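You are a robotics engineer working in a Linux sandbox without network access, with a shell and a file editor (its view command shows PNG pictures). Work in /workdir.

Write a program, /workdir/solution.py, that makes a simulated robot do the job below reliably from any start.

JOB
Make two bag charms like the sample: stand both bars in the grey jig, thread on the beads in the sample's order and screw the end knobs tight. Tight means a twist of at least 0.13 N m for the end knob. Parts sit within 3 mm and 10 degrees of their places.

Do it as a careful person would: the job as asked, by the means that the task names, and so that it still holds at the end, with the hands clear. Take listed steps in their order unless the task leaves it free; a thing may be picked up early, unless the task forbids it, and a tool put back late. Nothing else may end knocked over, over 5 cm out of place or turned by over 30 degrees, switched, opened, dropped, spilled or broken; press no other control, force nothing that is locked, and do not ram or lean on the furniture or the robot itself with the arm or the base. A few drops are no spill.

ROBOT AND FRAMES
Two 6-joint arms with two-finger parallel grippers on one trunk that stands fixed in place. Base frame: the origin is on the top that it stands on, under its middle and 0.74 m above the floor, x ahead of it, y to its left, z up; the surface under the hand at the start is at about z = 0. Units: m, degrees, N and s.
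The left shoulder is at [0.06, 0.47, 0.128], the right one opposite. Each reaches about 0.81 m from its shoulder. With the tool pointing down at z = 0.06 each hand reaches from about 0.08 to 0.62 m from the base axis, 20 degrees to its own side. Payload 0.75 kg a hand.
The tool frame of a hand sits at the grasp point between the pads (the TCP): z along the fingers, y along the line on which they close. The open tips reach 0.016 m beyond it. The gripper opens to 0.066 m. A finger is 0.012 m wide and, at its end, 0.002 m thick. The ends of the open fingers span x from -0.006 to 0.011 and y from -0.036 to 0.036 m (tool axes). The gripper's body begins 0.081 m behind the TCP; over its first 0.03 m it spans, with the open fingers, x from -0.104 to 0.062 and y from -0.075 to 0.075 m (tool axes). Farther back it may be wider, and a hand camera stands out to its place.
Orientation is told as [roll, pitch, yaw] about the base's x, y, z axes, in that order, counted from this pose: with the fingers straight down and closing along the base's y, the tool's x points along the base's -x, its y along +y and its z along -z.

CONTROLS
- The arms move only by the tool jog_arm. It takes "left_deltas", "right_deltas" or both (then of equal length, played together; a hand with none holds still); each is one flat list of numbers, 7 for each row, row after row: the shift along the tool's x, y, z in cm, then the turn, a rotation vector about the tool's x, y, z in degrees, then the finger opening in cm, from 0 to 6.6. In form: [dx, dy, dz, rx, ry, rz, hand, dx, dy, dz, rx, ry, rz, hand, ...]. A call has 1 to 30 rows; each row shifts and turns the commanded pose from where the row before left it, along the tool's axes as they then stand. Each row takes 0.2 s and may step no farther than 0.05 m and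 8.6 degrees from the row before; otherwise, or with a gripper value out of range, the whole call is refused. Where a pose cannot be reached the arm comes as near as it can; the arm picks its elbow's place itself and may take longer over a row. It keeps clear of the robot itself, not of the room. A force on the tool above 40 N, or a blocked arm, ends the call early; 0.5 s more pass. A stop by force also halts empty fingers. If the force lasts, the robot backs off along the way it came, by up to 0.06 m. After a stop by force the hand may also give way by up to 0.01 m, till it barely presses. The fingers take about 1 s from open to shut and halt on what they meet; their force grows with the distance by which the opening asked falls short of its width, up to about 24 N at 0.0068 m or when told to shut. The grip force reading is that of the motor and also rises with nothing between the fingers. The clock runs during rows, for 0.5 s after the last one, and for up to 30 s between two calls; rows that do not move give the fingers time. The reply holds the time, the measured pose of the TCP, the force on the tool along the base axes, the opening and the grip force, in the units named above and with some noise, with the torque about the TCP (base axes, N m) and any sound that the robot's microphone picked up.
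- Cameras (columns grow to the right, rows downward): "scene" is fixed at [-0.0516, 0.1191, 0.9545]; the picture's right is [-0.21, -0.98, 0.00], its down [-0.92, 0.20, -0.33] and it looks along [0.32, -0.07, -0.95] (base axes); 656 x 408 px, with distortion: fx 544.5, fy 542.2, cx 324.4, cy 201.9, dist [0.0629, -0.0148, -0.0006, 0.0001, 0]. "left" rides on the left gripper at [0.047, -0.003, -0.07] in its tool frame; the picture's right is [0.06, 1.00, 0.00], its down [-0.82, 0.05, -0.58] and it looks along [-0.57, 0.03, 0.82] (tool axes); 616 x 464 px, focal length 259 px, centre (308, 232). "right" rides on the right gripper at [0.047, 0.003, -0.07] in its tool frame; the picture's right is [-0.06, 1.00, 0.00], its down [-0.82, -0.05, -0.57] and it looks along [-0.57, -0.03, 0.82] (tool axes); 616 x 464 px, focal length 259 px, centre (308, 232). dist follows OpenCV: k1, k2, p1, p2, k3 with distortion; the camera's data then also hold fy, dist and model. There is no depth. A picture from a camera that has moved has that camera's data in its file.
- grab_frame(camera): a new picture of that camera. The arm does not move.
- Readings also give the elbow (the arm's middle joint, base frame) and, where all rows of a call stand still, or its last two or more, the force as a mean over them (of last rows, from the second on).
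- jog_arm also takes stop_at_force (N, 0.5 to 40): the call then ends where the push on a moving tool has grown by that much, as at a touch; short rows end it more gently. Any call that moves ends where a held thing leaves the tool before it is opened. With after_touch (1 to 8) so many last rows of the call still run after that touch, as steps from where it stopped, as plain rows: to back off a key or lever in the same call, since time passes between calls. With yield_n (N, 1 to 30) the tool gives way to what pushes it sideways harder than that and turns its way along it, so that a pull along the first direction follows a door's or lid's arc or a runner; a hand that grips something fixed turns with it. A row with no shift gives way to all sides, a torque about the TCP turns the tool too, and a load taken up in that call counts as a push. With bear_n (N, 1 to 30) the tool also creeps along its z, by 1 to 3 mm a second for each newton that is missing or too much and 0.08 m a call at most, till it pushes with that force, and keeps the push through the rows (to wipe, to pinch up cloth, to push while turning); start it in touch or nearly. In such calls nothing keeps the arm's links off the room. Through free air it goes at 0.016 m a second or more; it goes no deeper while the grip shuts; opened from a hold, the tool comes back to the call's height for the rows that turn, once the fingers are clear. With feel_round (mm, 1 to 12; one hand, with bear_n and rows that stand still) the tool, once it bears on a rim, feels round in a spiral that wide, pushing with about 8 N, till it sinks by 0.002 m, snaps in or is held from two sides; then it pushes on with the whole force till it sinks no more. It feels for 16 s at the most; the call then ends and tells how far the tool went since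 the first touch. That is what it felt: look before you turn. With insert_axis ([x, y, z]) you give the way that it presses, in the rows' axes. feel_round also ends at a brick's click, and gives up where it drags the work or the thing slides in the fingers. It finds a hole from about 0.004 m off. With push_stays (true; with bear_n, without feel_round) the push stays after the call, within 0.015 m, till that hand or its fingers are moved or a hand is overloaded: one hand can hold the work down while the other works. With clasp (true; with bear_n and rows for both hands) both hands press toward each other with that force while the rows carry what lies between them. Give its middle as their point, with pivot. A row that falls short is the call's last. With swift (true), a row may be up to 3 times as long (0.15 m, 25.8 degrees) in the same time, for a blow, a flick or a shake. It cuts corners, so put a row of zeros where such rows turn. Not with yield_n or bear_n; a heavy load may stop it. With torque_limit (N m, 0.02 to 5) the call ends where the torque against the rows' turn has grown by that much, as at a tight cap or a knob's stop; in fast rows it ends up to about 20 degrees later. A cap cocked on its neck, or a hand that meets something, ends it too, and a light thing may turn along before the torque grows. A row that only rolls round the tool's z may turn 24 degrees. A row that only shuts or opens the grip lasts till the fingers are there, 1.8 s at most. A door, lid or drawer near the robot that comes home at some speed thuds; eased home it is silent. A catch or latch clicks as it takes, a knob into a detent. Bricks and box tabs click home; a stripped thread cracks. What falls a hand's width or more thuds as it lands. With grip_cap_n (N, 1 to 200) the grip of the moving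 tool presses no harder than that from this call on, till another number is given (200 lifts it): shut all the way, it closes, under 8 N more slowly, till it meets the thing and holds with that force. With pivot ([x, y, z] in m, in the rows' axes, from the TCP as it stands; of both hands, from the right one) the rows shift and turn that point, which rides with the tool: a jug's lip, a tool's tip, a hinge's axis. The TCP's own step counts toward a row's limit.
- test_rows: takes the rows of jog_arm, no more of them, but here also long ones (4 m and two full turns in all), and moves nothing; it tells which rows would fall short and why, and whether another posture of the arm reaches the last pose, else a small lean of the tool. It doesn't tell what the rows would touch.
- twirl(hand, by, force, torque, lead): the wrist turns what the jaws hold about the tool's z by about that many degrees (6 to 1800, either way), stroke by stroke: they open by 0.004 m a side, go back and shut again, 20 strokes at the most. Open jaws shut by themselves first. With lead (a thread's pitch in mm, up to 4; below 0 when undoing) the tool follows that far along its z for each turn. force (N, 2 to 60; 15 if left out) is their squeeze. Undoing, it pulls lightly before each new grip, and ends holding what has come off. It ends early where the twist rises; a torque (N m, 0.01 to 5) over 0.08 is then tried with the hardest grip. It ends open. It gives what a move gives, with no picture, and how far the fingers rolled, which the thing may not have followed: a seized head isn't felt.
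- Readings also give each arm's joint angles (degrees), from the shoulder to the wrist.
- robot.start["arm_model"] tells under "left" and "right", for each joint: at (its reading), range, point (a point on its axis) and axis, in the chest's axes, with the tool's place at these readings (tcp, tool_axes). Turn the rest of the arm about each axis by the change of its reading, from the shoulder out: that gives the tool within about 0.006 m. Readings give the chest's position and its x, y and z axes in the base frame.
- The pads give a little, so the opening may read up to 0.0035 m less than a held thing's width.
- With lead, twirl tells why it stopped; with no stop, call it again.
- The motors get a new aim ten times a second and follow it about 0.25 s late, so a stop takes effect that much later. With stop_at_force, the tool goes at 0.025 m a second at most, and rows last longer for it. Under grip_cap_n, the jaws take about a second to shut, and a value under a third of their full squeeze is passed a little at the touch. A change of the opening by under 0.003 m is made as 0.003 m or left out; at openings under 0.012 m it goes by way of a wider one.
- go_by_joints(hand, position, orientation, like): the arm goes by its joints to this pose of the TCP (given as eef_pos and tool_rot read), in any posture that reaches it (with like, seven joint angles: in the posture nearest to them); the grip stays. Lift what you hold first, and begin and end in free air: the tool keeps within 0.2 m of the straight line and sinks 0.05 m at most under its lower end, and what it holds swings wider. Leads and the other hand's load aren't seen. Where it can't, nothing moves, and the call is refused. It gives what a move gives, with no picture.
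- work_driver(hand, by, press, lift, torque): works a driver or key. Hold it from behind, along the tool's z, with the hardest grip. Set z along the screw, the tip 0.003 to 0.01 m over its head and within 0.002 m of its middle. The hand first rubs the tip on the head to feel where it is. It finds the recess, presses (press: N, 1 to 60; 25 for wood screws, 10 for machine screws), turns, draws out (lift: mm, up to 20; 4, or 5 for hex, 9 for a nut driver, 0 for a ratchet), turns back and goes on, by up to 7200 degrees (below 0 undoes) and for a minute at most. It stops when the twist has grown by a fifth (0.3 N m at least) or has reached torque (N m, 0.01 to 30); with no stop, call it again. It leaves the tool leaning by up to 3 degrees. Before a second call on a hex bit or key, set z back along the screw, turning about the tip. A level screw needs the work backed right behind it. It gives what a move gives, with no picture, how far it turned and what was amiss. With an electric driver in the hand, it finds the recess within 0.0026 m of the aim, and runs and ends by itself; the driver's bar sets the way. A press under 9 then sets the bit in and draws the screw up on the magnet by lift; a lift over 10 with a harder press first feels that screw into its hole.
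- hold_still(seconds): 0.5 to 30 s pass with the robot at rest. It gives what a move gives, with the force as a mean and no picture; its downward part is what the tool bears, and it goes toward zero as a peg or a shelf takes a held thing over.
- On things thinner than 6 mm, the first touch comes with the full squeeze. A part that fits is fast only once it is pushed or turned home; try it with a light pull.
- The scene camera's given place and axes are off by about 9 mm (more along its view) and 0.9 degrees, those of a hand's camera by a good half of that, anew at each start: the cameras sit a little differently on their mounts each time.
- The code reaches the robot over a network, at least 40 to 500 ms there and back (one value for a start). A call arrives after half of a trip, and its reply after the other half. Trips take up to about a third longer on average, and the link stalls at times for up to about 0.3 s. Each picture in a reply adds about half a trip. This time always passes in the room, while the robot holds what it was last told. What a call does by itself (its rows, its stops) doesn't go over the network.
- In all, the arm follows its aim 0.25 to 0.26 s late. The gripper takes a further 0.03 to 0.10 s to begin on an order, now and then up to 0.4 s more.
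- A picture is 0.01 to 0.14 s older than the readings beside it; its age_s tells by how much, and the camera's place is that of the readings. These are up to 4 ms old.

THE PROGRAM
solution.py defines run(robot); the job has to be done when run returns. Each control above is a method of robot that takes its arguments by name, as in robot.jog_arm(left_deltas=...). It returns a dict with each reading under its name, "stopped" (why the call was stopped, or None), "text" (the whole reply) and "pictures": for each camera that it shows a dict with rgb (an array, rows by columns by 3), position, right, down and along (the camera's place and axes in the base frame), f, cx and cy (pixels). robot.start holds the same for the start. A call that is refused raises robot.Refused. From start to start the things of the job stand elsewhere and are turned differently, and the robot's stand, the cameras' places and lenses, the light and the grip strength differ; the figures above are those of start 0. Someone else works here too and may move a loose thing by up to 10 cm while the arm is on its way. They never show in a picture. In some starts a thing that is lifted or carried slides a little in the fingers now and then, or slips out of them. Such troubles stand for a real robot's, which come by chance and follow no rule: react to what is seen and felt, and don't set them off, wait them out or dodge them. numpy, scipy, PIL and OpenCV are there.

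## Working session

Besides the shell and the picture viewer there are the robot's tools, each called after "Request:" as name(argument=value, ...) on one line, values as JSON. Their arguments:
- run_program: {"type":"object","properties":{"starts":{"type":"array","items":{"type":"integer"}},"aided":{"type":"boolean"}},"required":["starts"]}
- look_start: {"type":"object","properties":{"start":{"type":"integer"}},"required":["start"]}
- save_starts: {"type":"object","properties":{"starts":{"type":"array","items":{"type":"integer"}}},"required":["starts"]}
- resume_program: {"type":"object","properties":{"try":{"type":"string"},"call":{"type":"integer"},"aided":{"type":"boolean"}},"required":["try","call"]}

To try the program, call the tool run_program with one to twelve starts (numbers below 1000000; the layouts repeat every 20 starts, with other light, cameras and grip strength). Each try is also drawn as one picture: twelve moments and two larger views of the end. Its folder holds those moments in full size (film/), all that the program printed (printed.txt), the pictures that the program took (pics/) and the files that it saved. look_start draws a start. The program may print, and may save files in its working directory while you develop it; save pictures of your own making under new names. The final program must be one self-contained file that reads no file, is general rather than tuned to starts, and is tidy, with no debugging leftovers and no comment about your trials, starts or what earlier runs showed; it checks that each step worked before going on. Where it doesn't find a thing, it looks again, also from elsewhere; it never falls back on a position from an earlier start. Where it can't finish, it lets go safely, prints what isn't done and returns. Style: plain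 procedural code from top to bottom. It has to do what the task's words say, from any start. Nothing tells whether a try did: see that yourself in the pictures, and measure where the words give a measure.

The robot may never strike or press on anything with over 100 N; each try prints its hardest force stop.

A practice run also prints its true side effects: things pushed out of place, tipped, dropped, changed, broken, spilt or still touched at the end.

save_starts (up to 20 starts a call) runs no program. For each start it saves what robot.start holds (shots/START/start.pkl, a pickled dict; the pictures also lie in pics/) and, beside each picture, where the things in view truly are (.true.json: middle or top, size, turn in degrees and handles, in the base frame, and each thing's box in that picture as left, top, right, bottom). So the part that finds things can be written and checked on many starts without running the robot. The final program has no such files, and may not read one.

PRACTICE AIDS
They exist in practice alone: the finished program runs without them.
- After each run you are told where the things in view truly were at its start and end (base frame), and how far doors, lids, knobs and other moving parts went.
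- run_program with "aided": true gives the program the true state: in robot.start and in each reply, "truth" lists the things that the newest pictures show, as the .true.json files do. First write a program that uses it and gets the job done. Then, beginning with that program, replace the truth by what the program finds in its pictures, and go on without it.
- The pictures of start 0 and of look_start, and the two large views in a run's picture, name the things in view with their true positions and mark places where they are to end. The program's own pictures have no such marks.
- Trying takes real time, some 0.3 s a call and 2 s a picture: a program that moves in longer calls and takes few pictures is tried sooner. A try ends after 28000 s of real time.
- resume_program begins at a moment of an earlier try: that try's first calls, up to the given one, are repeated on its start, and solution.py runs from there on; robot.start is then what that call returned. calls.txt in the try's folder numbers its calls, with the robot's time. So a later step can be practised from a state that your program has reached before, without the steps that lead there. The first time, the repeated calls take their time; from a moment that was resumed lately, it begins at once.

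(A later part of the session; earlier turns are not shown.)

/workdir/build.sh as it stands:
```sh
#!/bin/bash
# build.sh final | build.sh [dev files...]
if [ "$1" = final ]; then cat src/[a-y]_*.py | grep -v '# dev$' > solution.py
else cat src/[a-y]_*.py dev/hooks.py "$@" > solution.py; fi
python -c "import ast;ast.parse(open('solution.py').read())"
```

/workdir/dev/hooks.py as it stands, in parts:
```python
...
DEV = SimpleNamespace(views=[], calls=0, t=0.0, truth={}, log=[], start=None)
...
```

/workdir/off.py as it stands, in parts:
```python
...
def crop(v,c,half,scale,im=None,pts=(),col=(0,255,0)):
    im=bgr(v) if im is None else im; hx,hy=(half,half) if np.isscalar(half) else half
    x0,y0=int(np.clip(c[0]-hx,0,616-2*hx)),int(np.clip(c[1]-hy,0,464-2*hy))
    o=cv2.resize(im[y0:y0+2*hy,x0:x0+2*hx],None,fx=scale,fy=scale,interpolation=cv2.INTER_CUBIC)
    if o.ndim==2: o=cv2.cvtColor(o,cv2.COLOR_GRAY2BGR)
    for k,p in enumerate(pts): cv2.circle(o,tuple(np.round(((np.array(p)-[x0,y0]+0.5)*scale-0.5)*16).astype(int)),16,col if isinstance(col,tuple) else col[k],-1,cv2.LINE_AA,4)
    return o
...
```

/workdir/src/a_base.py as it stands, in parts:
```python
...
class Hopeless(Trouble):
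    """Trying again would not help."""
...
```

```bash
cd /workdir && cp -r src src_bak10 && cat dev/hooks.py | head -120; ls dev
```

```text
# ================================================================ development hooks
import pickle, time, traceback, inspect
np.set_printoptions(suppress=True, precision=2, linewidth=220)
DEV = SimpleNamespace(views=[], calls=0, t=0.0, truth={}, log=[], start=None)
class Proxy:
    def __init__(s, robot): s.r = robot; s.start = robot.start; s.Refused = robot.Refused; DEV.aided = 'truth' in robot.start
    def __getattr__(s, name):
        def call(**kw):
            reply = getattr(s.r, name)(**kw); DEV.calls += 1
            DEV.t = reply.get('time_s', DEV.t); DEV.reply = reply
            if reply.get('stopped'): log('   [call %d stopped: %s]' % (DEV.calls, reply['stopped'][:150]))
            if odd(reply): log('   [call %d %s]' % (DEV.calls, odd(reply)))
            return reply
        return call
def arm_state(arm): return {k: (list(v) if k == 'whites' else v) for k, v in vars(arm).items() if k not in ('robot', 'room')}
_make_view = make_view
def make_view(arm, picture):
    view = _make_view(arm, picture)
    tag = '/'.join(f.function for f in reversed(inspect.stack(0)[2:6]) if f.function not in ('run', 'dev_run', '<module>', 'job_run', 'look'))
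    p = {k: picture[k] for k in ('position', 'right', 'down', 'along', 'f', 'cx', 'cy')}
    p['png'] = cv2.imencode('.jpg' if False else '.png', np.asarray(picture['rgb']), [cv2.IMWRITE_PNG_COMPRESSION, 1])[1]
    view.index = len(DEV.views); DEV.views.append(1)
    with open('views.pk', 'ab') as f: pickle.dump(dict(picture=p, arm=arm_state(arm), tag=tag, call=DEV.calls, t=DEV.t, truth=DEV.reply.get('truth'), job=job_state()), f)
    return view
def log(line): open('log.txt', 'a').write(line + '\n'); DEV.log.append(line)
def say(*a): log('[%d %.0fs v%d] ' % (DEV.calls, DEV.t, len(DEV.views) - 1) + ' '.join(map(str, a)))
def summary():
    odd = [l for l in DEV.log if any(w in l for w in ('MISSED', 'DROPPED', 'TROUBLE', 'NOT PICKED', 'SLID', 'heard'))]
    for l in odd[:5]: print(l[:70])
    print(len(odd), 'events;', [l[l.index('turned'):] for l in DEV.log if 'TIGHTENED' in l])
def show_cal(arm):
    m = difference(arm.told_mount, arm.mount); b = difference(np.eye(4), arm.base)
    say(arm.name, 'dq', arm.offsets / DEG, 'cam', m[:3] / MM, m[3:] / DEG, 'base', b[:3] / MM, b[3:] / DEG)
def truth(robot, name): return [t for t in robot.start['truth'] if t['name'] == name]
def rep(arm, goal, tag):
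    t = tool_pose(arm); d = goal[:3,:3].T @ miss_of(arm, goal); m = miss_of(arm, goal); y = goal[:3, 1]; x = np.cross(y, UP)
    say(tag, 'miss out/side/up', np.array([m @ x, m @ y, m[2]]) / MM, 'rot', (difference(goal, t)[3:] / DEG).round(1), 'Fz', arm.force[2], 'w %.1f' % (arm.width / MM))
def extra(reply):
    return ' | '.join(l for l in reply['text'].split('\n') if not l.startswith(('left_', 'right_', 'chest', 'time_s')))
def true_things(kind):
    return [t for t in DEV.reply.get('truth') or [] if t['name'].split()[-1] != 'jig' and 'holder' not in t['name'] and kind in t['name'].split()]
def truth_of(view, thing):
    T = true_things(thing.kind)
    if not T: return ''
    t = min(T, key=lambda t: np.linalg.norm(np.array(t['centre']) - thing.pose[:3, 3]))
    return 'true %s tilt %s' % ([round(c * 1000) for c in t['centre']], t['tilt'])
def truth_in_hand(view, kind):
    T = true_things(kind)
    if not T: return ''
    t = min(T, key=lambda t: np.linalg.norm(np.array(t['centre']) - view.tool[:3, 3]))
    return 'true-tool %s tilt %s' % (np.round((np.array(t['centre']) - view.tool[:3, 3]) * 1000), t['tilt'])
def show_loose(job): return ' '.join('%s(%.0f,%.0f,%.0f)' % (t.kind, *t.pose[:3, 3] / MM) for t in job.loose)
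def job_state():
    j = getattr(DEV, 'job', None)
    return None if j is None else {k: v for k, v in vars(j).items() if k not in ('left', 'right', 'room', 'working')} | {'working_name': j.working.name}
def restore(robot, run, index):
    with open('/workdir/runs/' + run + '/views.pk', 'rb') as f: R = [pickle.load(f) for _ in range(index + 1)]
    job = SimpleNamespace(room={}, **R[-1]['job'])
    job.astray, job.ledges = list(getattr(job, 'astray', [])), getattr(job, 'ledges', np.zeros((0, 3)))
    if not hasattr(job, 'fixed'): job.fixed = post_points(np.zeros(3), 0.03, 0.5)
    for name in ('left', 'right'):
        state = [r['arm'] for r in R if r['arm']['name'] == name]
        arm = SimpleNamespace(robot=robot, room=job.room, **state[-1]) if state else None
        if arm: take_readings(arm, robot.start); arm.holding = getattr(arm, 'holding', None)
        setattr(job, name, arm)
    job.working = getattr(job, getattr(job, 'working_name', 'right')); DEV.job = job; update_room(job)
    return job

def odd(r): return ' '.join(l for l in r['text'].split('\n') if l.startswith('heard'))
def knob_truth(arm):
    if not DEV.aided: return ''
    T = arm.robot.r.grab_frame(camera='right').get('truth') or []; DEV.calls += 1
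    return ' '.join('z%d y%d t%s' % (round(t['centre'][2] * 1000), t['yaw'], t['tilt']) for t in T if 'knob' in t['name'] and np.linalg.norm(t['centre'] - tool_pose(arm)[:3, 3]) < 0.04)
def dev_drop(arm):
    if not DEV.aided: return
    T = arm.robot.r.grab_frame(camera='scene').get('truth') or []; DEV.calls += 1
    say('  lying:', [(t['name'], t['centre'], t['tilt']) for t in T if t['tilt'] > 10])
e1.py
e10.py
e11.py
e12.py
e13.py
e14.py
e15.py
e16.py
e17.py
e2.py
e20.py
e21.py
e22.py
e23.py
e24.py
e25.py
e26.py
e27.py
e28.py
e29.py
e3.py
e30.py
e31.py
e32.py
e33.py
e34.py
e35.py
e36.py
e4.py
e5.py
e6.py
e7.py
e8.py
e9.py
hooks.py
p.py
```

View /workdir/runs/094_start174/film.png

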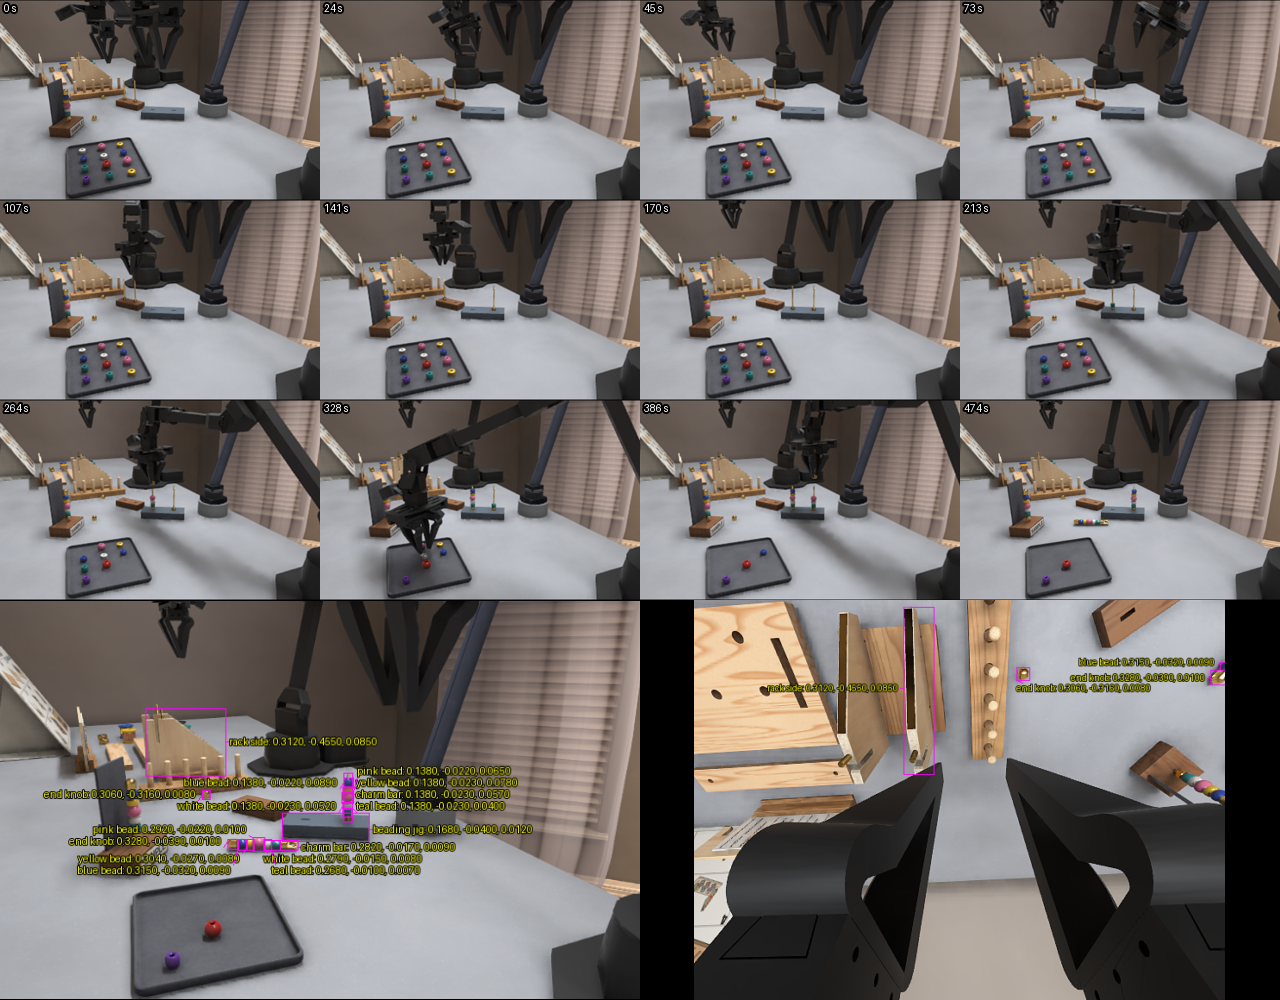

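View /workdir/runs/094_start177/film.png

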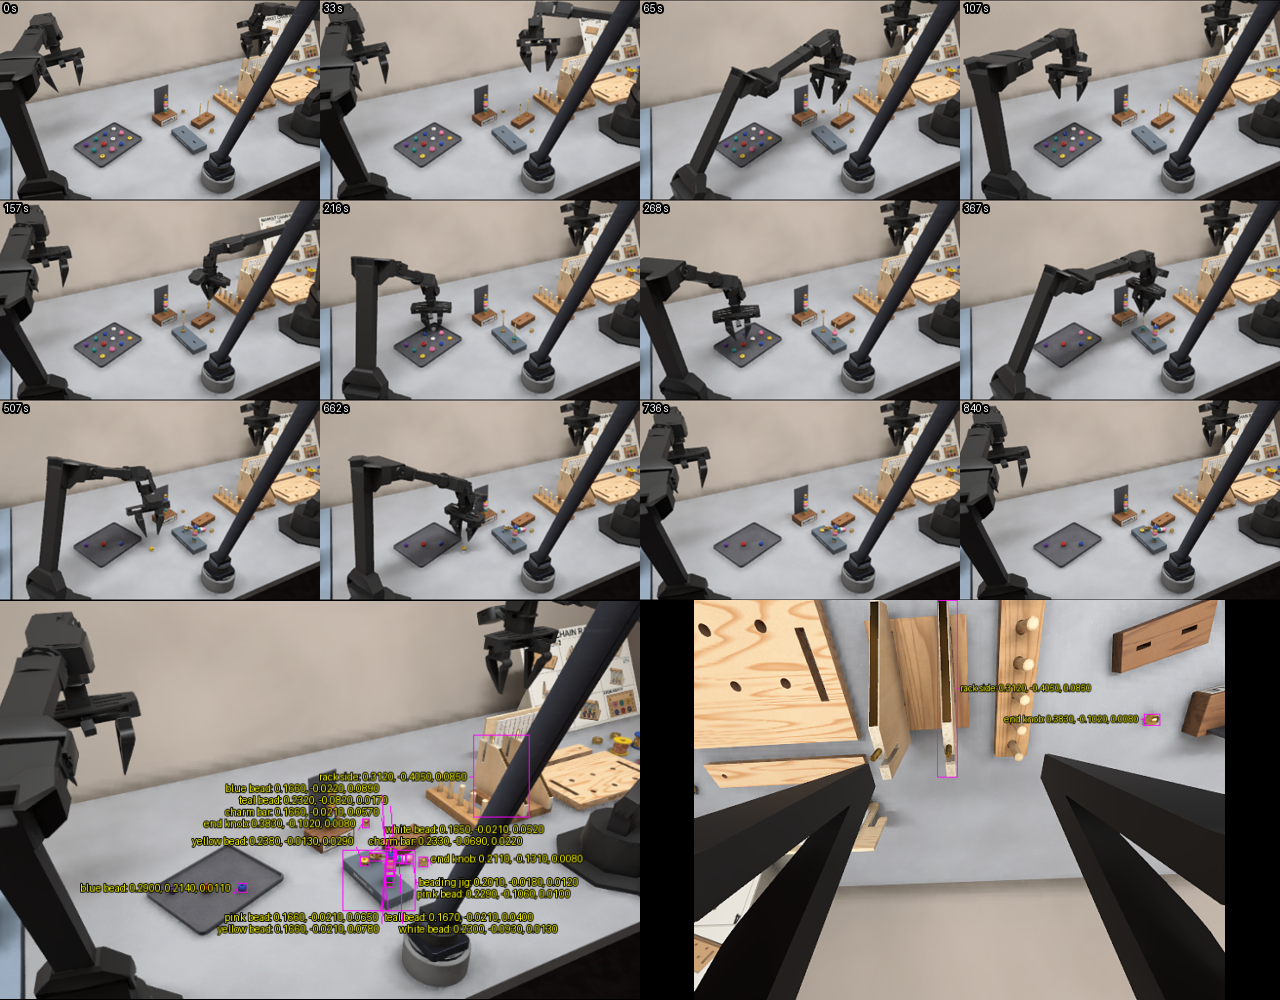

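```bash
cd /workdir && cat > dev/stop.py <<'E'


def screw_down(arm, charm, tip):
    raise Hopeless("dev stop")
_persist = persist
def persist(job, step, *arguments):
    if DEV.calls > 470: raise Hopeless("dev stop")
    return _persist(job, step, *arguments)
_note_things = note_things
def note_things(job, view):
    if DEV.calls > 470: raise Hopeless("dev stop")
    return _note_things(job, view)
E
./build.sh dev/stop.py; sed -n 340,386p runs/094_start177/calls.txt | tr '\n' ';'
```

```text
340 403.3 s grab_frame;341 406.0 s jog_arm;342 406.2 s grab_frame;343 407.6 s jog_arm;344 407.8 s grab_frame;345 408.7 s jog_arm;346 409.6 s jog_arm;347 409.8 s grab_frame;348 411.2 s jog_arm;349 412.2 s jog_arm;350 412.4 s grab_frame;351 415.2 s jog_arm;352 416.1 s jog_arm;353 416.3 s grab_frame;354 417.3 s jog_arm;355 418.2 s jog_arm;356 419.1 s jog_arm;357 420.0 s jog_arm;358 420.9 s jog_arm;359 421.8 s jog_arm;360 422.7 s jog_arm;361 423.5 s jog_arm;362 424.5 s jog_arm;363 428.3 s jog_arm;364 429.2 s jog_arm;365 430.1 s jog_arm;366 431.0 s jog_arm;367 431.9 s jog_arm;368 432.7 s jog_arm;369 433.8 s jog_arm;370 435.6 s jog_arm;371 437.1 s jog_arm;372 437.3 s grab_frame;373 444.4 s jog_arm;374 444.6 s grab_frame;375 448.6 s jog_arm;376 448.7 s grab_frame;377 451.8 s jog_arm;378 451.9 s grab_frame;379 454.7 s jog_arm;380 454.9 s grab_frame;381 458.9 s jog_arm;382 459.1 s grab_frame;383 471.1 s jog_arm;384 471.3 s grab_frame;385 472.7 s jog_arm;386 472.8 s grab_frame;
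```

Request:
run_program(starts=[174,177], aided=true)

```text
start 174: the program ran to its end; ended at 480 s after 434 calls; force stops 0; side effects: none; picture: runs/095_start174/film.png
truly, at the start (base frame, m): beading jig middle [0.168, -0.04, 0.012], turned -30.0 degrees; charm bar middle [0.224, -0.159, 0.055], turned -57.0 degrees; teal bead middle [0.46, 0.189, 0.011], turned 85.0 degrees; white bead middle [0.452, 0.103, 0.009], turned 85.0 degrees; pink bead middle [0.368, 0.197, 0.012], turned 85.0 degrees; yellow bead middle [0.36, 0.112, 0.009], turned 85.0 degrees; blue bead middle [0.364, 0.155, 0.011], turned 85.0 degrees; charm bar middle [0.251, -0.201, 0.055], turned -57.0 degrees; teal bead middle [0.418, 0.236, 0.011], turned 85.0 degrees; white bead middle [0.41, 0.15, 0.009], turned 85.0 degrees; pink bead middle [0.406, 0.108, 0.012], turned 85.0 degrees; yellow bead middle [0.372, 0.24, 0.009], turned 85.0 degrees; blue bead middle [0.456, 0.146, 0.011], turned 85.0 degrees; end knob middle [0.383, -0.104, 0.008], turned 164.0 degrees; end knob middle [0.306, -0.316, 0.008], turned 171.0 degrees; sample charm middle [0.469, -0.054, 0.075], turned -124.0 degrees
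truly, at the end (base frame, m): beading jig middle [0.168, -0.04, 0.012], turned -30.0 degrees; charm bar middle [0.138, -0.022, 0.057], turned 150.0 degrees; teal bead middle [0.138, -0.023, 0.04], turned 54.0 degrees; white bead middle [0.199, -0.057, 0.052], turned 76.0 degrees; pink bead middle [0.199, -0.058, 0.065], turned 72.0 degrees; yellow bead middle [0.137, -0.023, 0.078], turned 72.0 degrees; blue bead middle [0.138, -0.022, 0.089], turned 48.0 degrees; charm bar middle [0.199, -0.058, 0.057], turned -30.0 degrees; teal bead middle [0.199, -0.058, 0.04], turned 96.0 degrees; white bead middle [0.138, -0.023, 0.052], turned 69.0 degrees; pink bead middle [0.138, -0.022, 0.065], turned 50.0 degrees; yellow bead middle [0.198, -0.058, 0.078], turned 48.0 degrees; blue bead middle [0.199, -0.058, 0.089], turned 65.0 degrees; end knob middle [0.199, -0.058, 0.108], turned 128.0 degrees; end knob middle [0.306, -0.316, 0.008], turned 171.0 degrees; rack side middle [0.312, -0.455, 0.085], turned -90.0 degrees
Stopped, as dev stop.
Charm 1 is not done: it has no tight knob.
Charm 2 is not done: it has no tight knob.
[240 295s v65]   held SLID 0.64 c1.00 s0.63 w 15.9 [-0.85  0.   10.97]
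[429 471s v105] TROUBLE screw_knob dev stop [197.4  -56.26 152.82]
2 events; []

start 177: the program ran to its end; ended at 511 s after 439 calls; force stops 0; side effects: none; picture: runs/095_start177/film.png
truly, at the start (base frame, m): beading jig middle [0.201, -0.018, 0.012], turned -175.0 degrees; charm bar middle [0.275, -0.114, 0.055], turned -73.0 degrees; teal bead middle [0.357, 0.29, 0.011], turned 113.0 degrees; white bead middle [0.391, 0.211, 0.009], turned 113.0 degrees; pink bead middle [0.272, 0.253, 0.012], turned 113.0 degrees; yellow bead middle [0.306, 0.174, 0.009], turned 113.0 degrees; blue bead middle [0.289, 0.214, 0.011], turned 113.0 degrees; charm bar middle [0.29, -0.161, 0.055], turned -73.0 degrees; teal bead middle [0.298, 0.311, 0.011], turned 113.0 degrees; white bead middle [0.332, 0.232, 0.009], turned 113.0 degrees; pink bead middle [0.349, 0.192, 0.012], turned 113.0 degrees; yellow bead middle [0.255, 0.293, 0.009], turned 113.0 degrees; blue bead middle [0.374, 0.25, 0.011], turned 113.0 degrees; end knob middle [0.383, -0.102, 0.008], turned 97.0 degrees; end knob middle [0.211, -0.131, 0.008], turned 79.0 degrees; rack side middle [0.312, -0.475, 0.085], turned -90.0 degrees
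truly, at the end (base frame, m): beading jig middle [0.201, -0.018, 0.012], turned -175.0 degrees; charm bar middle [0.236, -0.015, 0.057], turned -175.0 degrees; teal bead middle [0.166, -0.021, 0.04], turned 70.0 degrees; white bead middle [0.166, -0.021, 0.052], turned 71.0 degrees; pink bead middle [0.236, -0.015, 0.065], turned 100.0 degrees; yellow bead middle [0.167, -0.021, 0.078], turned 89.0 degrees; blue bead middle [0.236, -0.015, 0.089], turned 90.0 degrees; charm bar middle [0.167, -0.021, 0.057], turned -175.0 degrees; teal bead middle [0.235, -0.015, 0.04], turned 93.0 degrees; white bead middle [0.235, -0.015, 0.052], turned 89.0 degrees; pink bead middle [0.166, -0.021, 0.065], turned 94.0 degrees; yellow bead middle [0.236, -0.015, 0.078], turned 81.0 degrees; blue bead middle [0.167, -0.02, 0.089], turned 46.0 degrees; end knob middle [0.383, -0.102, 0.008], turned 97.0 degrees; end knob middle [0.166, -0.021, 0.108], turned 135.0 degrees; rack side middle [0.312, -0.405, 0.085], turned -90.0 degrees
Stopped, as dev stop.
Charm 1 is not done: it has no tight knob.
Charm 2 is not done: it has no tight knob.
[434 502s v104] TROUBLE screw_knob dev stop [165.64 -20.33 151.56]
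1 events; []
```

```bash
cd /workdir && cat > solution.py <<'E'
import numpy as np, cv2, pickle
from scipy.spatial.transform import Rotation
def run(robot):
    s = robot.start
    r = robot.hold_still(seconds=0.5)
    name = min(('left', 'right'), key=lambda n: r[n + '_eef_pos'][2])
    def show(tag, r):
        print(tag, name, r[name + '_eef_pos'], r[name + '_tool_rot'], 'F', r[name + '_force'], 'w', r[name + '_grip_width'], [l for l in r['text'].split('\n') if l.startswith('heard')])
    def look(tag):
        g = robot.grab_frame(camera=name)
        cv2.imwrite(tag + '.png', np.asarray(g['pictures'][name]['rgb'])[..., ::-1])
        T = g.get('truth') or []
        g = robot.grab_frame(camera='scene')
        cv2.imwrite(tag + '_s.png', np.asarray(g['pictures']['scene']['rgb'])[..., ::-1])
        T = T + (g.get('truth') or [])
        print('   ', sorted({(t['name'][:8], tuple(round(c * 1000) for c in t['centre']), t['tilt']) for t in T if any(w in t['name'] for w in ('bar', 'knob', 'yellow'))}))
    try: show('start', s)
    except Exception as e: print(e)
    show('still', r); look('p0')
    r = robot.jog_arm(**{name + '_deltas': [0, 0, 0, 0, 0, 0, 2.75]}); show('open', r); look('p1')
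    R = Rotation.from_euler('xyz', r[name + '_tool_rot'], degrees=True).as_matrix() @ np.diag([-1, 1, -1.])
    r = robot.jog_arm(**{name + '_deltas': (list(R[2] * 1.9) + [0, 0, 0, 2.75]) * 2}); show('lift', r); look('p2')
E
grep -n "" runs/095_start174/log.txt | tail -32 | cut -c1-230; grep -B3 -A12 "held.*w 15" runs/095_start177/log.txt | grep -A14 "^\[3[3-7]" | cut -c1-200 | head -50
```

```text
293:[395 434s v98]  at -5.0 miss out/side/up [-0.69  0.09  3.7 ] rot [ 0.2 -0.  -0.1] Fz -2.5 w 15.4
294:[396 435s v98]  at -8.0 miss out/side/up [2.12 0.76 4.6 ] rot [ 0.  -0.8 -0.1] Fz 4.3 w 15.4
295:[397 436s v98]  at -12.0 miss out/side/up [0.95 1.42 2.33] rot [-0.3 -0.6 -0.1] Fz 5.1 w 15.4
296:[398 437s v98]  at -19.0 miss out/side/up [-0.15 -0.7   1.69] rot [-0.2 -0.4  0.1] Fz 4.0 w 15.4
297:[403 440s v99]   jig 0.96 n86 [-0.29 -0.18  0.16 -0.03  0.05 -0.03]
298:[403 440s v99] THREADED blue 1.00
299:[403 440s v99]   chose cost 1.10 room 9 {'yaw': 109, 'lean': 0}
300:[403 440s v99]   chose cost 4.05 room 10 {'yaw': -88, 'lean': 35}
301:[406 452s v100]    knob fit 0.80 c1.00 s0.76 [ 0.88 -1.07 -2.55] true [383, -104, 8] tilt 0
302:[406 452s v100]       dz -0.0 size dz -2.5
303:[408 454s v101]    knob fit 0.65 c1.00 s0.74 [-0.67  0.99 -2.15] true [383, -104, 8] tilt 0
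304:[408 454s v101]       dz -0.1 size dz -2.2
305:[408 454s v101]  grasp miss out/side/up [-3.8  -0.83 12.37] rot [-0.3  0.3  0.4] Fz 5.4 w 27.3
306:[411 455s v102]    knob fit 0.78 c1.00 s0.69 [-0.45  1.82 -2.62] true [383, -104, 8] tilt 0
307:[411 455s v102]       dz 0.1 size dz -2.7
308:[411 455s v102]  grasp miss out/side/up [-0.14  1.05 -1.22] rot [-0.1  0.1  0. ] Fz 3.1 w 27.3
309:[414 458s v103]   held 0.90 c0.95 s0.84 w 13.8 [0.16 0.   9.66] [0.38 0.12 0.48] fit [ 1.42  0.19 -1.21 -1.38] true-tool [ 1.  1. -9.] tilt 0
310:[416 461s v104]   jig 0.84 n96 [-0.18 -0.16 -1.33  0.11 -0.05 -0.12]
311:[416 461s v104]   held 0.85 c0.86 s0.83 w 13.8 [-0.22  0.12  9.18] [ 0.07 -0.05  0.08] fit [ 1.    0.01 -1.43 -0.76] true-tool [  3.   1. -10.] tilt 1
312:[416 461s v104]   tip 0.89 [ 0.4 -1.   0. ]
313:[416 461s v104]   AIM [-0.00118, 0.00261, 0.03755] yaw 72
314:[417 462s v104]  at 19.0 miss out/side/up [ 1.6  -0.63  0.46] rot [ 0.3 -0.6  0.2] Fz 4.9 w 13.8
315:[418 462s v104]  at 12.0 miss out/side/up [0.62 0.21 2.67] rot [-0.  -0.2  0.2] Fz 3.8 w 13.8
316:[419 463s v104]  at 8.0 miss out/side/up [ 0.65 -0.43  0.67] rot [-0.  -0.2  0.1] Fz 4.3 w 13.8
317:[420 464s v104]  at 5.0 miss out/side/up [ 0.92 -0.55  0.97] rot [-0.  -0.  -0.1] Fz 2.9 w 13.8
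318:[421 465s v104]  at 2.5 miss out/side/up [ 0.02 -0.33  1.18] rot [-0.   0.2 -0.1] Fz 3.8 w 13.8
319:[422 466s v104]  at 0.0 miss out/side/up [-0.46 -0.4  -0.53] rot [-0.   0.2 -0.1] Fz 4.1 w 13.8
320:[423 466s v104]  at -2.5 miss out/side/up [-0.17 -0.3  -0.23] rot [-0.   0.2 -0.1] Fz 5.1 w 13.8
321:[424 467s v104]  at -5.0 miss out/side/up [ 1.02 -0.02  0.14] rot [-0.  -0.3  0. ] Fz 9.5 w 13.8
322:[429 471s v105]   jig 0.80 n91 [-0.11 -0.05 -0.03  0.1  -0.1   0.07]
323:[429 471s v105] KNOB on bar 0.78 c1.00 s0.84 [ 0.43 -0.6  -0.09]
324:[429 471s v105] TROUBLE screw_knob dev stop [197.4  -56.26 152.82]
[353 419s v88]    yellow fit 0.95 c0.97 s0.79 [-0.21  0.24  0.09] true [255, 293, 9] tilt 0
[353 419s v88]       dz 0.6 size dz 1.0
[353 419s v88]  grasp miss out/side/up [-0.25 -0.46  1.09] rot [ 0.   0.1 -0. ] Fz 4.6 w 28.1
[356 421s v89]   held 0.73 c0.97 s0.65 w 15.4 [-0.5   0.   14.19] [0.44 0.2  0.51] fit [0.52 0.2  0.36 0.07] true-tool [ -1.   1. -14.] tilt 0
[359 426s v90]   jig 0.86 n98 [ 0.21 -0.3  -0.02  0.03  0.01 -0.  ]
[359 426s v90]   held 0.80 c1.00 s0.75 w 15.4 [-0.93  0.2  13.68] [-0.05 -0.24 -0.07] fit [ 0.83 -0.19 -1.59 -2.05] true-tool [  1.  -0. -14.] tilt 1
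[359 426s v90]   tip 0.74 [-0.2  0.6  0. ]
[359 426s v90]   AIM [-0.00126, -0.00125, 0.03324] yaw -70
[360 427s v90]  at 19.0 miss out/side/up [ 1.53  0.4  -1.42] rot [ 0.1 -0.2  0.1] Fz 3.0 w 15.4
[361 428s v90]  at 12.0 miss out/side/up [0.19 1.38 0.09] rot [-0.1 -0.1  0. ] Fz 2.2 w 15.4
[362 429s v90]  at 8.0 miss out/side/up [-1.58  1.12 -0.1 ] rot [-0.1  0.1 -0.1] Fz 1.8 w 15.4
[363 430s v90]  at 5.0 miss out/side/up [-0.49  0.88  3.03] rot [-0.  -0.1 -0.1] Fz 0.3 w 15.4
[364 431s v90]  at 2.5 miss out/side/up [1.51 0.89 3.99] rot [-0.  -0.6 -0.2] Fz 4.5 w 15.4
[365 431s v90]  at 0.0 miss out/side/up [-0.06 -0.25 -1.19] rot [-0.1 -0.3 -0.1] Fz 3.7 w 15.4
[366 432s v90]  at -5.0 miss out/side/up [-0.18 -0.3   1.91] rot [-0.1 -0.3 -0.1] Fz 3.0 w 15.4
[367 433s v90]  at -8.0 miss out/side/up [-0.17 -0.3   4.41] rot [-0.1 -0.3  0.2] Fz 1.4 w 15.4
[368 434s v90]  at -12.0 miss out/side/up [ 0.9  -0.93  1.88] rot [ 0.  -0.1  0.1] Fz -0.2 w 15.4
[369 435s v90]  at -19.0 miss out/side/up [ 1.12 -0.72  1.72] rot [ 0.1 -0.1  0.2] Fz 4.2 w 15.4
--
[383 447s v95]    blue fit 0.73 c1.00 s0.60 [ 1.29 -1.5  -2.86] true [290, 214, 11] tilt 0
[383 447s v95]       dz -0.4 size dz -3.4
[383 447s v95]  grasp miss out/side/up [-0.26 -0.64 -1.03] rot [0.2 0.1 0.2] Fz 2.6 w 28.4
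[386 450s v96]   held 0.70 c1.00 s0.63 w 15.4 [-0.63  0.   10.79] [-0.09  0.07 -0.1 ] fit [ 0.14  0.09 -0.49 -0.15] true-tool [ -1.   0. -10.] tilt 0
[390 455s v97]   jig 0.87 n99 [-0.12  0.52 -0.22  0.09 -0.    0.06]
[390 455s v97]   held 0.73 c0.81 s0.79 w 15.4 [-0.54  0.07 10.9 ] [ 0.07 -0.03  0.08] fit [ 0.13 -0.03 -0.02 -2.39] true-tool [  1.  -0. -11.] tilt 1
[390 455s v97]   tip 0.47 [-0. -0. -0.]
[390 455s v97]   AIM [0.00082, 0.00103, 0.03584] yaw -70
[391 456s v97]  at 19.0 miss out/side/up [ 0.38  1.08 -3.88] rot [-0.   0.4  0. ] Fz 2.9 w 15.4
[392 457s v97]  at 12.0 miss out/side/up [0.7  1.09 0.97] rot [-0.  -0.  -0.1] Fz 2.3 w 15.4
[393 458s v97]  at 8.0 miss out/side/up [-0.15  0.77  0.33] rot [-0.  -0.5 -0.2] Fz 0.4 w 15.4
[394 459s v97]  at 5.0 miss out/side/up [-0.63  0.27  1.88] rot [-0.   0.1  0. ] Fz 0.1 w 15.4
[395 460s v97]  at 2.5 miss out/side/up [ 0.4  -0.1  -1.84] rot [-0.  -0.2  0. ] Fz 2.1 w 15.4
```

Request:
resume_program(try="094_start174", call=429, aided=true)

```text
start 174: the program ran to its end; ended at 467 s after 9 calls; force stops 0; side effects: none; picture: runs/096_start174/film.png
truly, at the start (base frame, m): beading jig middle [0.168, -0.04, 0.012], turned -30.0 degrees; charm bar middle [0.224, -0.159, 0.055], turned -57.0 degrees; teal bead middle [0.46, 0.189, 0.011], turned 85.0 degrees; white bead middle [0.452, 0.103, 0.009], turned 85.0 degrees; pink bead middle [0.368, 0.197, 0.012], turned 85.0 degrees; yellow bead middle [0.36, 0.112, 0.009], turned 85.0 degrees; blue bead middle [0.364, 0.155, 0.011], turned 85.0 degrees; charm bar middle [0.251, -0.201, 0.055], turned -57.0 degrees; teal bead middle [0.418, 0.236, 0.011], turned 85.0 degrees; white bead middle [0.41, 0.15, 0.009], turned 85.0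 degrees; pink bead middle [0.406, 0.108, 0.012], turned 85.0 degrees; yellow bead middle [0.372, 0.24, 0.009], turned 85.0 degrees; blue bead middle [0.456, 0.146, 0.011], turned 85.0 degrees; end knob middle [0.383, -0.104, 0.008], turned 164.0 degrees; end knob middle [0.306, -0.316, 0.008], turned 171.0 degrees; sample charm middle [0.469, -0.054, 0.075], turned -124.0 degrees
truly, at the end (base frame, m): beading jig middle [0.168, -0.04, 0.012], turned -30.0 degrees; charm bar middle [0.138, -0.023, 0.057], turned 150.0 degrees; teal bead middle [0.138, -0.023, 0.04], turned 36.0 degrees; white bead middle [0.219, -0.064, 0.056], turned 72.0 degrees; pink bead middle [0.23, -0.066, 0.064], turned 69.0 degrees; yellow bead middle [0.138, -0.023, 0.078], turned 74.0 degrees; blue bead middle [0.138, -0.022, 0.089], turned 49.0 degrees; charm bar middle [0.223, -0.064, 0.059], turned -41.0 degrees; teal bead middle [0.211, -0.061, 0.048], turned 85.0 degrees; white bead middle [0.138, -0.023, 0.052], turned 81.0 degrees; pink bead middle [0.138, -0.022, 0.065], turned 40.0 degrees; yellow bead middle [0.239, -0.068, 0.073], turned 54.0 degrees; blue bead middle [0.248, -0.07, 0.08], turned 65.0 degrees; end knob middle [0.261, -0.073, 0.092], turned 30.0 degrees; end knob middle [0.306, -0.316, 0.008], turned 171.0 degrees; bar holder middle [0.237, -0.18, 0.011], turned -57.0 degrees
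start right [0.1963, -0.0554, 0.1162] [0.4, -0.9, 72.2] F [-0.5, -0.2, -2.2] w 0.0138 []
still right [0.1963, -0.0553, 0.1163] [0.4, -0.9, 72.1] F [0.9, 3.7, -2.3] w 0.0138 []
    [('bar hold', (237, -180, 11), 0), ('charm ba', (138, -23, 57), 0), ('charm ba', (198, -58, 57), 1), ('end knob', (198, -59, 108), 1), ('end knob', (306, -316, 8), 0), ('yellow b', (138, -23, 78), 0), ('yellow b', (197, -58, 78), 1)]
open right [0.1965, -0.0555, 0.1163] [0.3, -0.9, 72.0] F [1.1, 3.7, -2.2] w 0.0278 []
    [('bar hold', (237, -180, 11), 0), ('charm ba', (138, -23, 57), 0), ('charm ba', (196, -57, 58), 4), ('end knob', (192, -57, 109), 4), ('end knob', (306, -316, 8), 0), ('yellow b', (138, -23, 78), 0), ('yellow b', (194, -57, 79), 4)]
lift right [0.1965, -0.0556, 0.1478] [0.3, 0.1, 72.1] F [0.7, 1.5, -6.0] w 0.0278 []
    [('bar hold', (237, -180, 11), 0), ('charm ba', (138, -23, 57), 0), ('charm ba', (194, -57, 73), 9), ('charm ba', (205, -60, 70), 23), ('end knob', (202, -59, 123), 9), ('end knob', (225, -65, 117), 23), ('end knob', (306, -316, 8), 0), ('yellow b', (138, -23, 78), 0), ('yellow b', (197, -58, 94), 9), ('yellow b', (213, -62, 90), 23)]
```

```bash
cd /workdir && python - <<'E'
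from PIL import Image
r='runs/096_start174/'
im=Image.new('RGB',(1500,900))
for i in range(3):
    im.paste(Image.open(r+f'p{i}.png').crop((208,110,408,310)).resize((500,500),Image.LANCZOS),(500*i,0))
    im.paste(Image.open(r+f'p{i}_s.png').crop((230,130,380,250)).resize((500,400),Image.LANCZOS),(500*i,500))
im.save('v/p.png')
E
sed -n 28,42p src/i_thread.py; grep -n "def fit_round" -A14 solution.py final_v3.py | head -20
```

```text
    """The leans of the hand at which it can bring a thing to this bar, each with its cost."""
    plans = {lean: threading_plan(job, arm, k, kind, plain_grip(lean)) for lean in LEANS}
    return {lean: plan.cost + 5 * abs(lean) for lean, plan in plans.items() if plan is not None}


def look_at_bar(job, arm, k, kind, held, rise):
    """Hover over the bar and measure the jig from there. Gives the picture and the hand's heading."""
    for _ in range(3):
        plan = threading_plan(job, arm, k, kind, held) or threading_plan(job, arm, k, kind, held, 3 * MM)
        if plan is None:
            raise Trouble("a bar is out of reach")
        hover = over_tip(tip_of(job, k) + rotation(UP * plan.yaw) @ [2 * MM, 0, 0], kind, held, plan.yaw, rise)
        travel(arm, hover, 5 * MM)
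        settle(arm, hover, 2 * MM, 2)
        view = look(arm)
final_v3.py:923:def fit_round(view, kind, guess, shifts, spread):
final_v3.py-924-    """Fit a bead or a knob, starting from the best of these shifts; colour tells how much of it has its colour."""
final_v3.py-925-    outline = outline_of(kind)
final_v3.py-926-    scores = edge_scores(view, outline, guess, shifts)
final_v3.py-927-    start = shifted(guess, shifts[scores.argmax()])
final_v3.py-928-    fit = fit_outline(view, view.rgb, outline, start, spread, (2.5, 2, 1.5), 0.012, 0.6, in_hand=True)
final_v3.py-929-    middle = project(view, fit.pose[:3, 3])
final_v3.py-930-    inner = middle + (fit.pixels[:40] - middle) * np.array([0.55, 0.8])[:, None, None]
final_v3.py-931-    fit.colour = looks_like(sample(view.rgb, inner), kind).mean()
final_v3.py-932-    fit.strength = scores.max()
final_v3.py-933-    return fit
final_v3.py-934-
final_v3.py-935-
final_v3.py-936-def grid(first, first_reach, second, second_reach, step=0.6 * MM):
final_v3.py-937-    """Shifts along two directions."""
```

View /workdir/v/p.png

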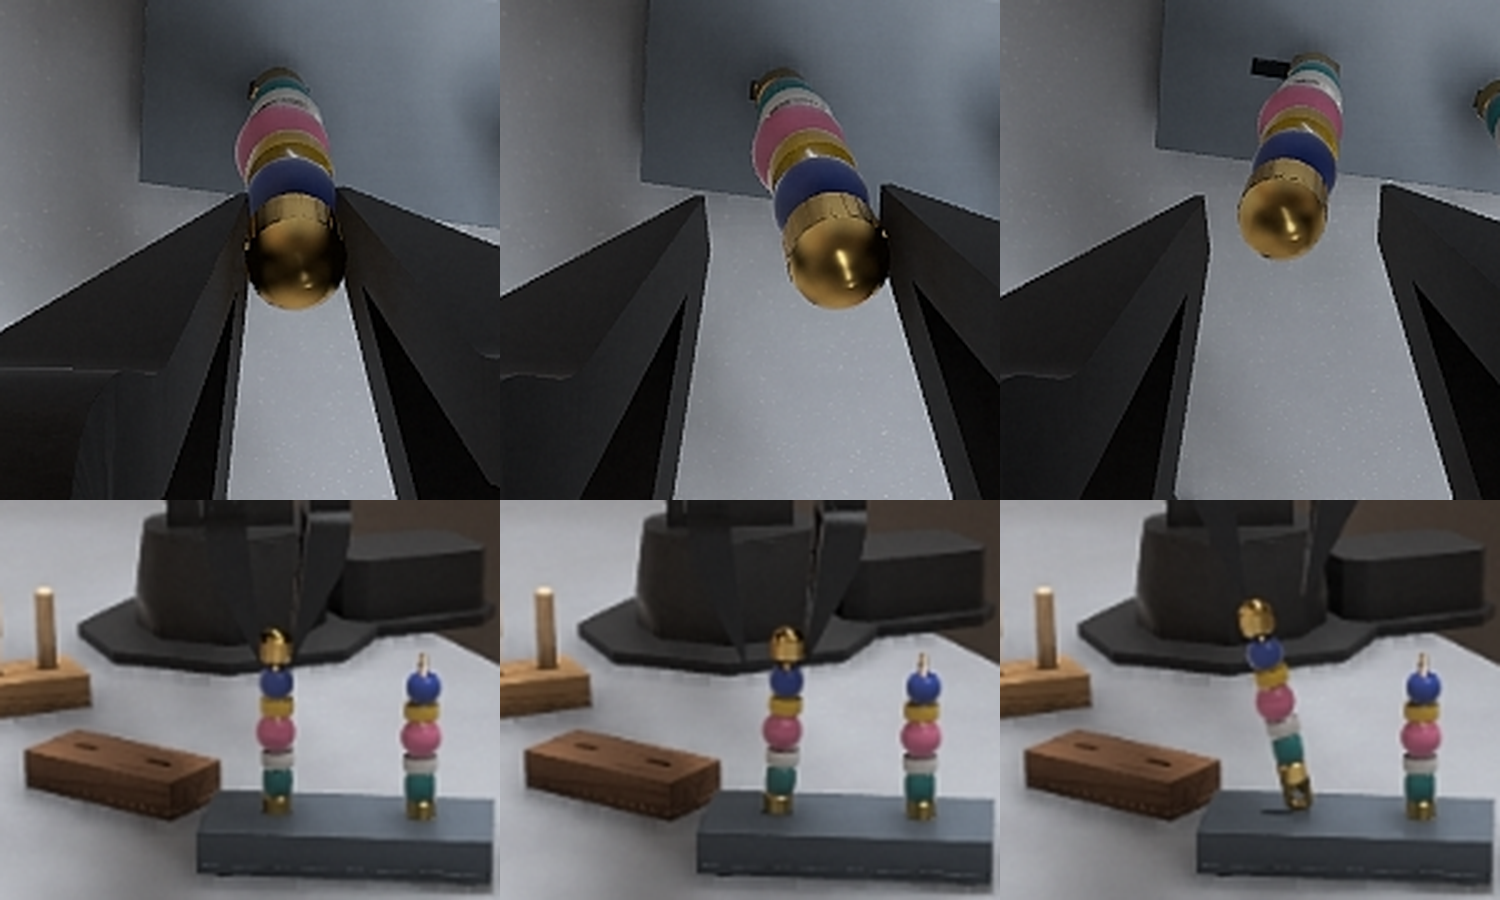

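```bash
cd /workdir && python - <<'E'
s=open('solution.py').read()
i=s.index("    r = robot.jog_arm(**{name + '_deltas': [0, 0, 0, 0, 0, 0, 2.75]})")
s=s[:i]+'''    w = 3.8 if name == 'right' else 2.8
    r = robot.jog_arm(**{name + '_deltas': [0, 0, 0, 0, 0, 0, w]}); show('open', r); look('p1')
    if name == 'right':
        r = robot.jog_arm(**{name + '_deltas': [0, 0, 0, 0, 0, 15, w] * 2}); show('roll', r); look('p3')
    R = Rotation.from_euler('xyz', r[name + '_tool_rot'], degrees=True).as_matrix() @ np.diag([-1, 1, -1.])
    r = robot.jog_arm(**{name + '_deltas': (list(R[2] * 1.9) + [0, 0, 0, w]) * 2}); show('lift', r); look('p2')
'''
open('solution.py','w').write(s)
E
```

```text
(no output)
```

Request:
resume_program(try="094_start174", call=429, aided=true)

```text
start 174: the program ran to its end; ended at 469 s after 12 calls; force stops 0; side effects: none; picture: runs/097_start174/film.png
truly, at the start (base frame, m): beading jig middle [0.168, -0.04, 0.012], turned -30.0 degrees; charm bar middle [0.224, -0.159, 0.055], turned -57.0 degrees; teal bead middle [0.46, 0.189, 0.011], turned 85.0 degrees; white bead middle [0.452, 0.103, 0.009], turned 85.0 degrees; pink bead middle [0.368, 0.197, 0.012], turned 85.0 degrees; yellow bead middle [0.36, 0.112, 0.009], turned 85.0 degrees; blue bead middle [0.364, 0.155, 0.011], turned 85.0 degrees; charm bar middle [0.251, -0.201, 0.055], turned -57.0 degrees; teal bead middle [0.418, 0.236, 0.011], turned 85.0 degrees; white bead middle [0.41, 0.15, 0.009], turned 85.0 degrees; pink bead middle [0.406, 0.108, 0.012], turned 85.0 degrees; yellow bead middle [0.372, 0.24, 0.009], turned 85.0 degrees; blue bead middle [0.456, 0.146, 0.011], turned 85.0 degrees; end knob middle [0.383, -0.104,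 0.008], turned 164.0 degrees; end knob middle [0.306, -0.316, 0.008], turned 171.0 degrees; sample charm middle [0.469, -0.054, 0.075], turned -124.0 degrees
truly, at the end (base frame, m): beading jig middle [0.168, -0.04, 0.012], turned -30.0 degrees; charm bar middle [0.138, -0.023, 0.057], turned 150.0 degrees; teal bead middle [0.138, -0.023, 0.04], turned 36.0 degrees; white bead middle [0.198, -0.058, 0.052], turned 73.0 degrees; pink bead middle [0.199, -0.058, 0.065], turned 67.0 degrees; yellow bead middle [0.138, -0.023, 0.078], turned 74.0 degrees; blue bead middle [0.138, -0.022, 0.089], turned 49.0 degrees; charm bar middle [0.198, -0.058, 0.057], turned -30.0 degrees; teal bead middle [0.198, -0.058, 0.04], turned 93.0 degrees; white bead middle [0.138, -0.023, 0.052], turned 81.0 degrees; pink bead middle [0.138, -0.022, 0.065], turned 40.0 degrees; yellow bead middle [0.198, -0.058, 0.078], turned 47.0 degrees; blue bead middle [0.198, -0.057, 0.089], turned 62.0 degrees; end knob middle [0.198, -0.058, 0.108], turned 21.0 degrees; end knob middle [0.306, -0.316, 0.008], turned 171.0 degrees; bar holder middle [0.237, -0.18, 0.011], turned -57.0 degrees
start right [0.1963, -0.0554, 0.1162] [0.4, -0.9, 72.2] F [-0.5, -0.2, -2.2] w 0.0138 []
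still right [0.1963, -0.0553, 0.1163] [0.4, -0.9, 72.1] F [0.9, 3.7, -2.3] w 0.0138 []
    [('bar hold', (237, -180, 11), 0), ('charm ba', (138, -23, 57), 0), ('charm ba', (198, -58, 57), 1), ('end knob', (198, -59, 108), 1), ('end knob', (306, -316, 8), 0), ('yellow b', (138, -23, 78), 0), ('yellow b', (197, -58, 78), 1)]
open right [0.1968, -0.0556, 0.1164] [0.2, -0.9, 72.1] F [2.7, 3.8, -2.0] w 0.0378 []
    [('bar hold', (237, -180, 11), 0), ('charm ba', (138, -23, 57), 0), ('charm ba', (198, -58, 57), 0), ('end knob', (198, -58, 108), 0), ('end knob', (198, -57, 108), 0), ('end knob', (306, -316, 8), 0), ('yellow b', (138, -23, 78), 0), ('yellow b', (197, -57, 78), 0), ('yellow b', (198, -58, 78), 0)]
roll right [0.1964, -0.0554, 0.1165] [0.7, -0.6, 42.3] F [0.7, 1.5, -0.8] w 0.0378 []
    [('bar hold', (237, -180, 11), 0), ('charm ba', (138, -23, 57), 0), ('charm ba', (198, -58, 57), 0), ('end knob', (198, -58, 108), 0), ('end knob', (306, -316, 8), 0), ('yellow b', (138, -23, 78), 0), ('yellow b', (198, -58, 78), 0)]
lift right [0.1952, -0.0564, 0.1461] [0.3, 0.1, 42.3] F [0.4, 1.4, -5.5] w 0.0378 []
    [('bar hold', (237, -180, 11), 0), ('charm ba', (138, -23, 57), 0), ('charm ba', (198, -58, 57), 0), ('end knob', (198, -58, 108), 0), ('end knob', (306, -316, 8), 0), ('yellow b', (138, -23, 78), 0), ('yellow b', (198, -58, 78), 0)]
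```

Request:
resume_program(try="094_start177", call=361, aided=true)

```text
start 177: the program ran to its end; ended at 428 s after 9 calls; force stops 0; side effects: none; picture: runs/098_start177/film.png
truly, at the start (base frame, m): beading jig middle [0.201, -0.018, 0.012], turned -175.0 degrees; charm bar middle [0.275, -0.114, 0.055], turned -73.0 degrees; teal bead middle [0.357, 0.29, 0.011], turned 113.0 degrees; white bead middle [0.391, 0.211, 0.009], turned 113.0 degrees; pink bead middle [0.272, 0.253, 0.012], turned 113.0 degrees; yellow bead middle [0.306, 0.174, 0.009], turned 113.0 degrees; blue bead middle [0.289, 0.214, 0.011], turned 113.0 degrees; charm bar middle [0.29, -0.161, 0.055], turned -73.0 degrees; teal bead middle [0.298, 0.311, 0.011], turned 113.0 degrees; white bead middle [0.332, 0.232, 0.009], turned 113.0 degrees; pink bead middle [0.349, 0.192, 0.012], turned 113.0 degrees; yellow bead middle [0.255, 0.293, 0.009], turned 113.0 degrees; blue bead middle [0.374, 0.25, 0.011], turned 113.0 degrees; end knob middle [0.383, -0.102, 0.008], turned 97.0 degrees; end knob middle [0.211, -0.131, 0.008], turned 79.0 degrees; rack side middle [0.312, -0.475, 0.085], turned -90.0 degrees
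truly, at the end (base frame, m): beading jig middle [0.201, -0.018, 0.012], turned -175.0 degrees; charm bar middle [0.236, -0.015, 0.057], turned -174.0 degrees; teal bead middle [0.167, -0.021, 0.04], turned 71.0 degrees; white bead middle [0.165, -0.021, 0.052], turned 62.0 degrees; pink bead middle [0.166, -0.021, 0.065], turned 86.0 degrees; yellow bead middle [0.237, -0.015, 0.078], turned 93.0 degrees; blue bead middle [0.29, 0.215, 0.011], turned 114.0 degrees; charm bar middle [0.166, -0.021, 0.057], turned -176.0 degrees; teal bead middle [0.236, -0.015, 0.04], turned 91.0 degrees; white bead middle [0.237, -0.015, 0.052], turned 76.0 degrees; pink bead middle [0.237, -0.015, 0.065], turned 46.0 degrees; yellow bead middle [0.166, -0.021, 0.078], turned 47.0 degrees; blue bead middle [0.166, -0.022, 0.089], turned 58.0 degrees; end knob middle [0.383, -0.102, 0.008], turned 97.0 degrees; end knob middle [0.211, -0.131, 0.008], turned 79.0 degrees; sample charm middle [0.368, -0.004, 0.075], turned -78.0 degrees
start left [0.2342, -0.0265, 0.1162] [6.9, -1.8, -72.7] F [3.2, -11.9, 12.7] w 0.0159 []
still left [0.2339, -0.0263, 0.1157] [6.9, -1.8, -72.7] F [2.7, -8.9, 11.9] w 0.0159 []
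    [('bar hold', (281, -138, 11), 0), ('charm ba', (166, -21, 57), 0), ('charm ba', (236, -15, 57), 1), ('end knob', (211, -131, 8), 0), ('end knob', (383, -102, 8), 0), ('yellow b', (166, -21, 78), 0), ('yellow b', (235, -16, 102), 21), ('yellow b', (235, -16, 102), 24)]
open left [0.2337, -0.0245, 0.1116] [6.8, -1.2, -72.7] F [-0.1, -0.7, 4.1] w 0.0278 []
    [('bar hold', (281, -138, 11), 0), ('charm ba', (166, -21, 57), 0), ('charm ba', (236, -15, 57), 0), ('end knob', (211, -131, 8), 0), ('end knob', (383, -102, 8), 0), ('yellow b', (166, -21, 78), 0), ('yellow b', (237, -15, 78), 0)]
lift left [0.2336, -0.0225, 0.1394] [6.9, -0.2, -72.6] F [-2.8, 8.1, -4.7] w 0.0278 []
    [('charm ba', (166, -21, 57), 0), ('charm ba', (236, -15, 57), 0), ('end knob', (211, -131, 8), 0), ('end knob', (383, -102, 8), 0), ('yellow b', (166, -21, 78), 0), ('yellow b', (237, -15, 78), 0)]
```

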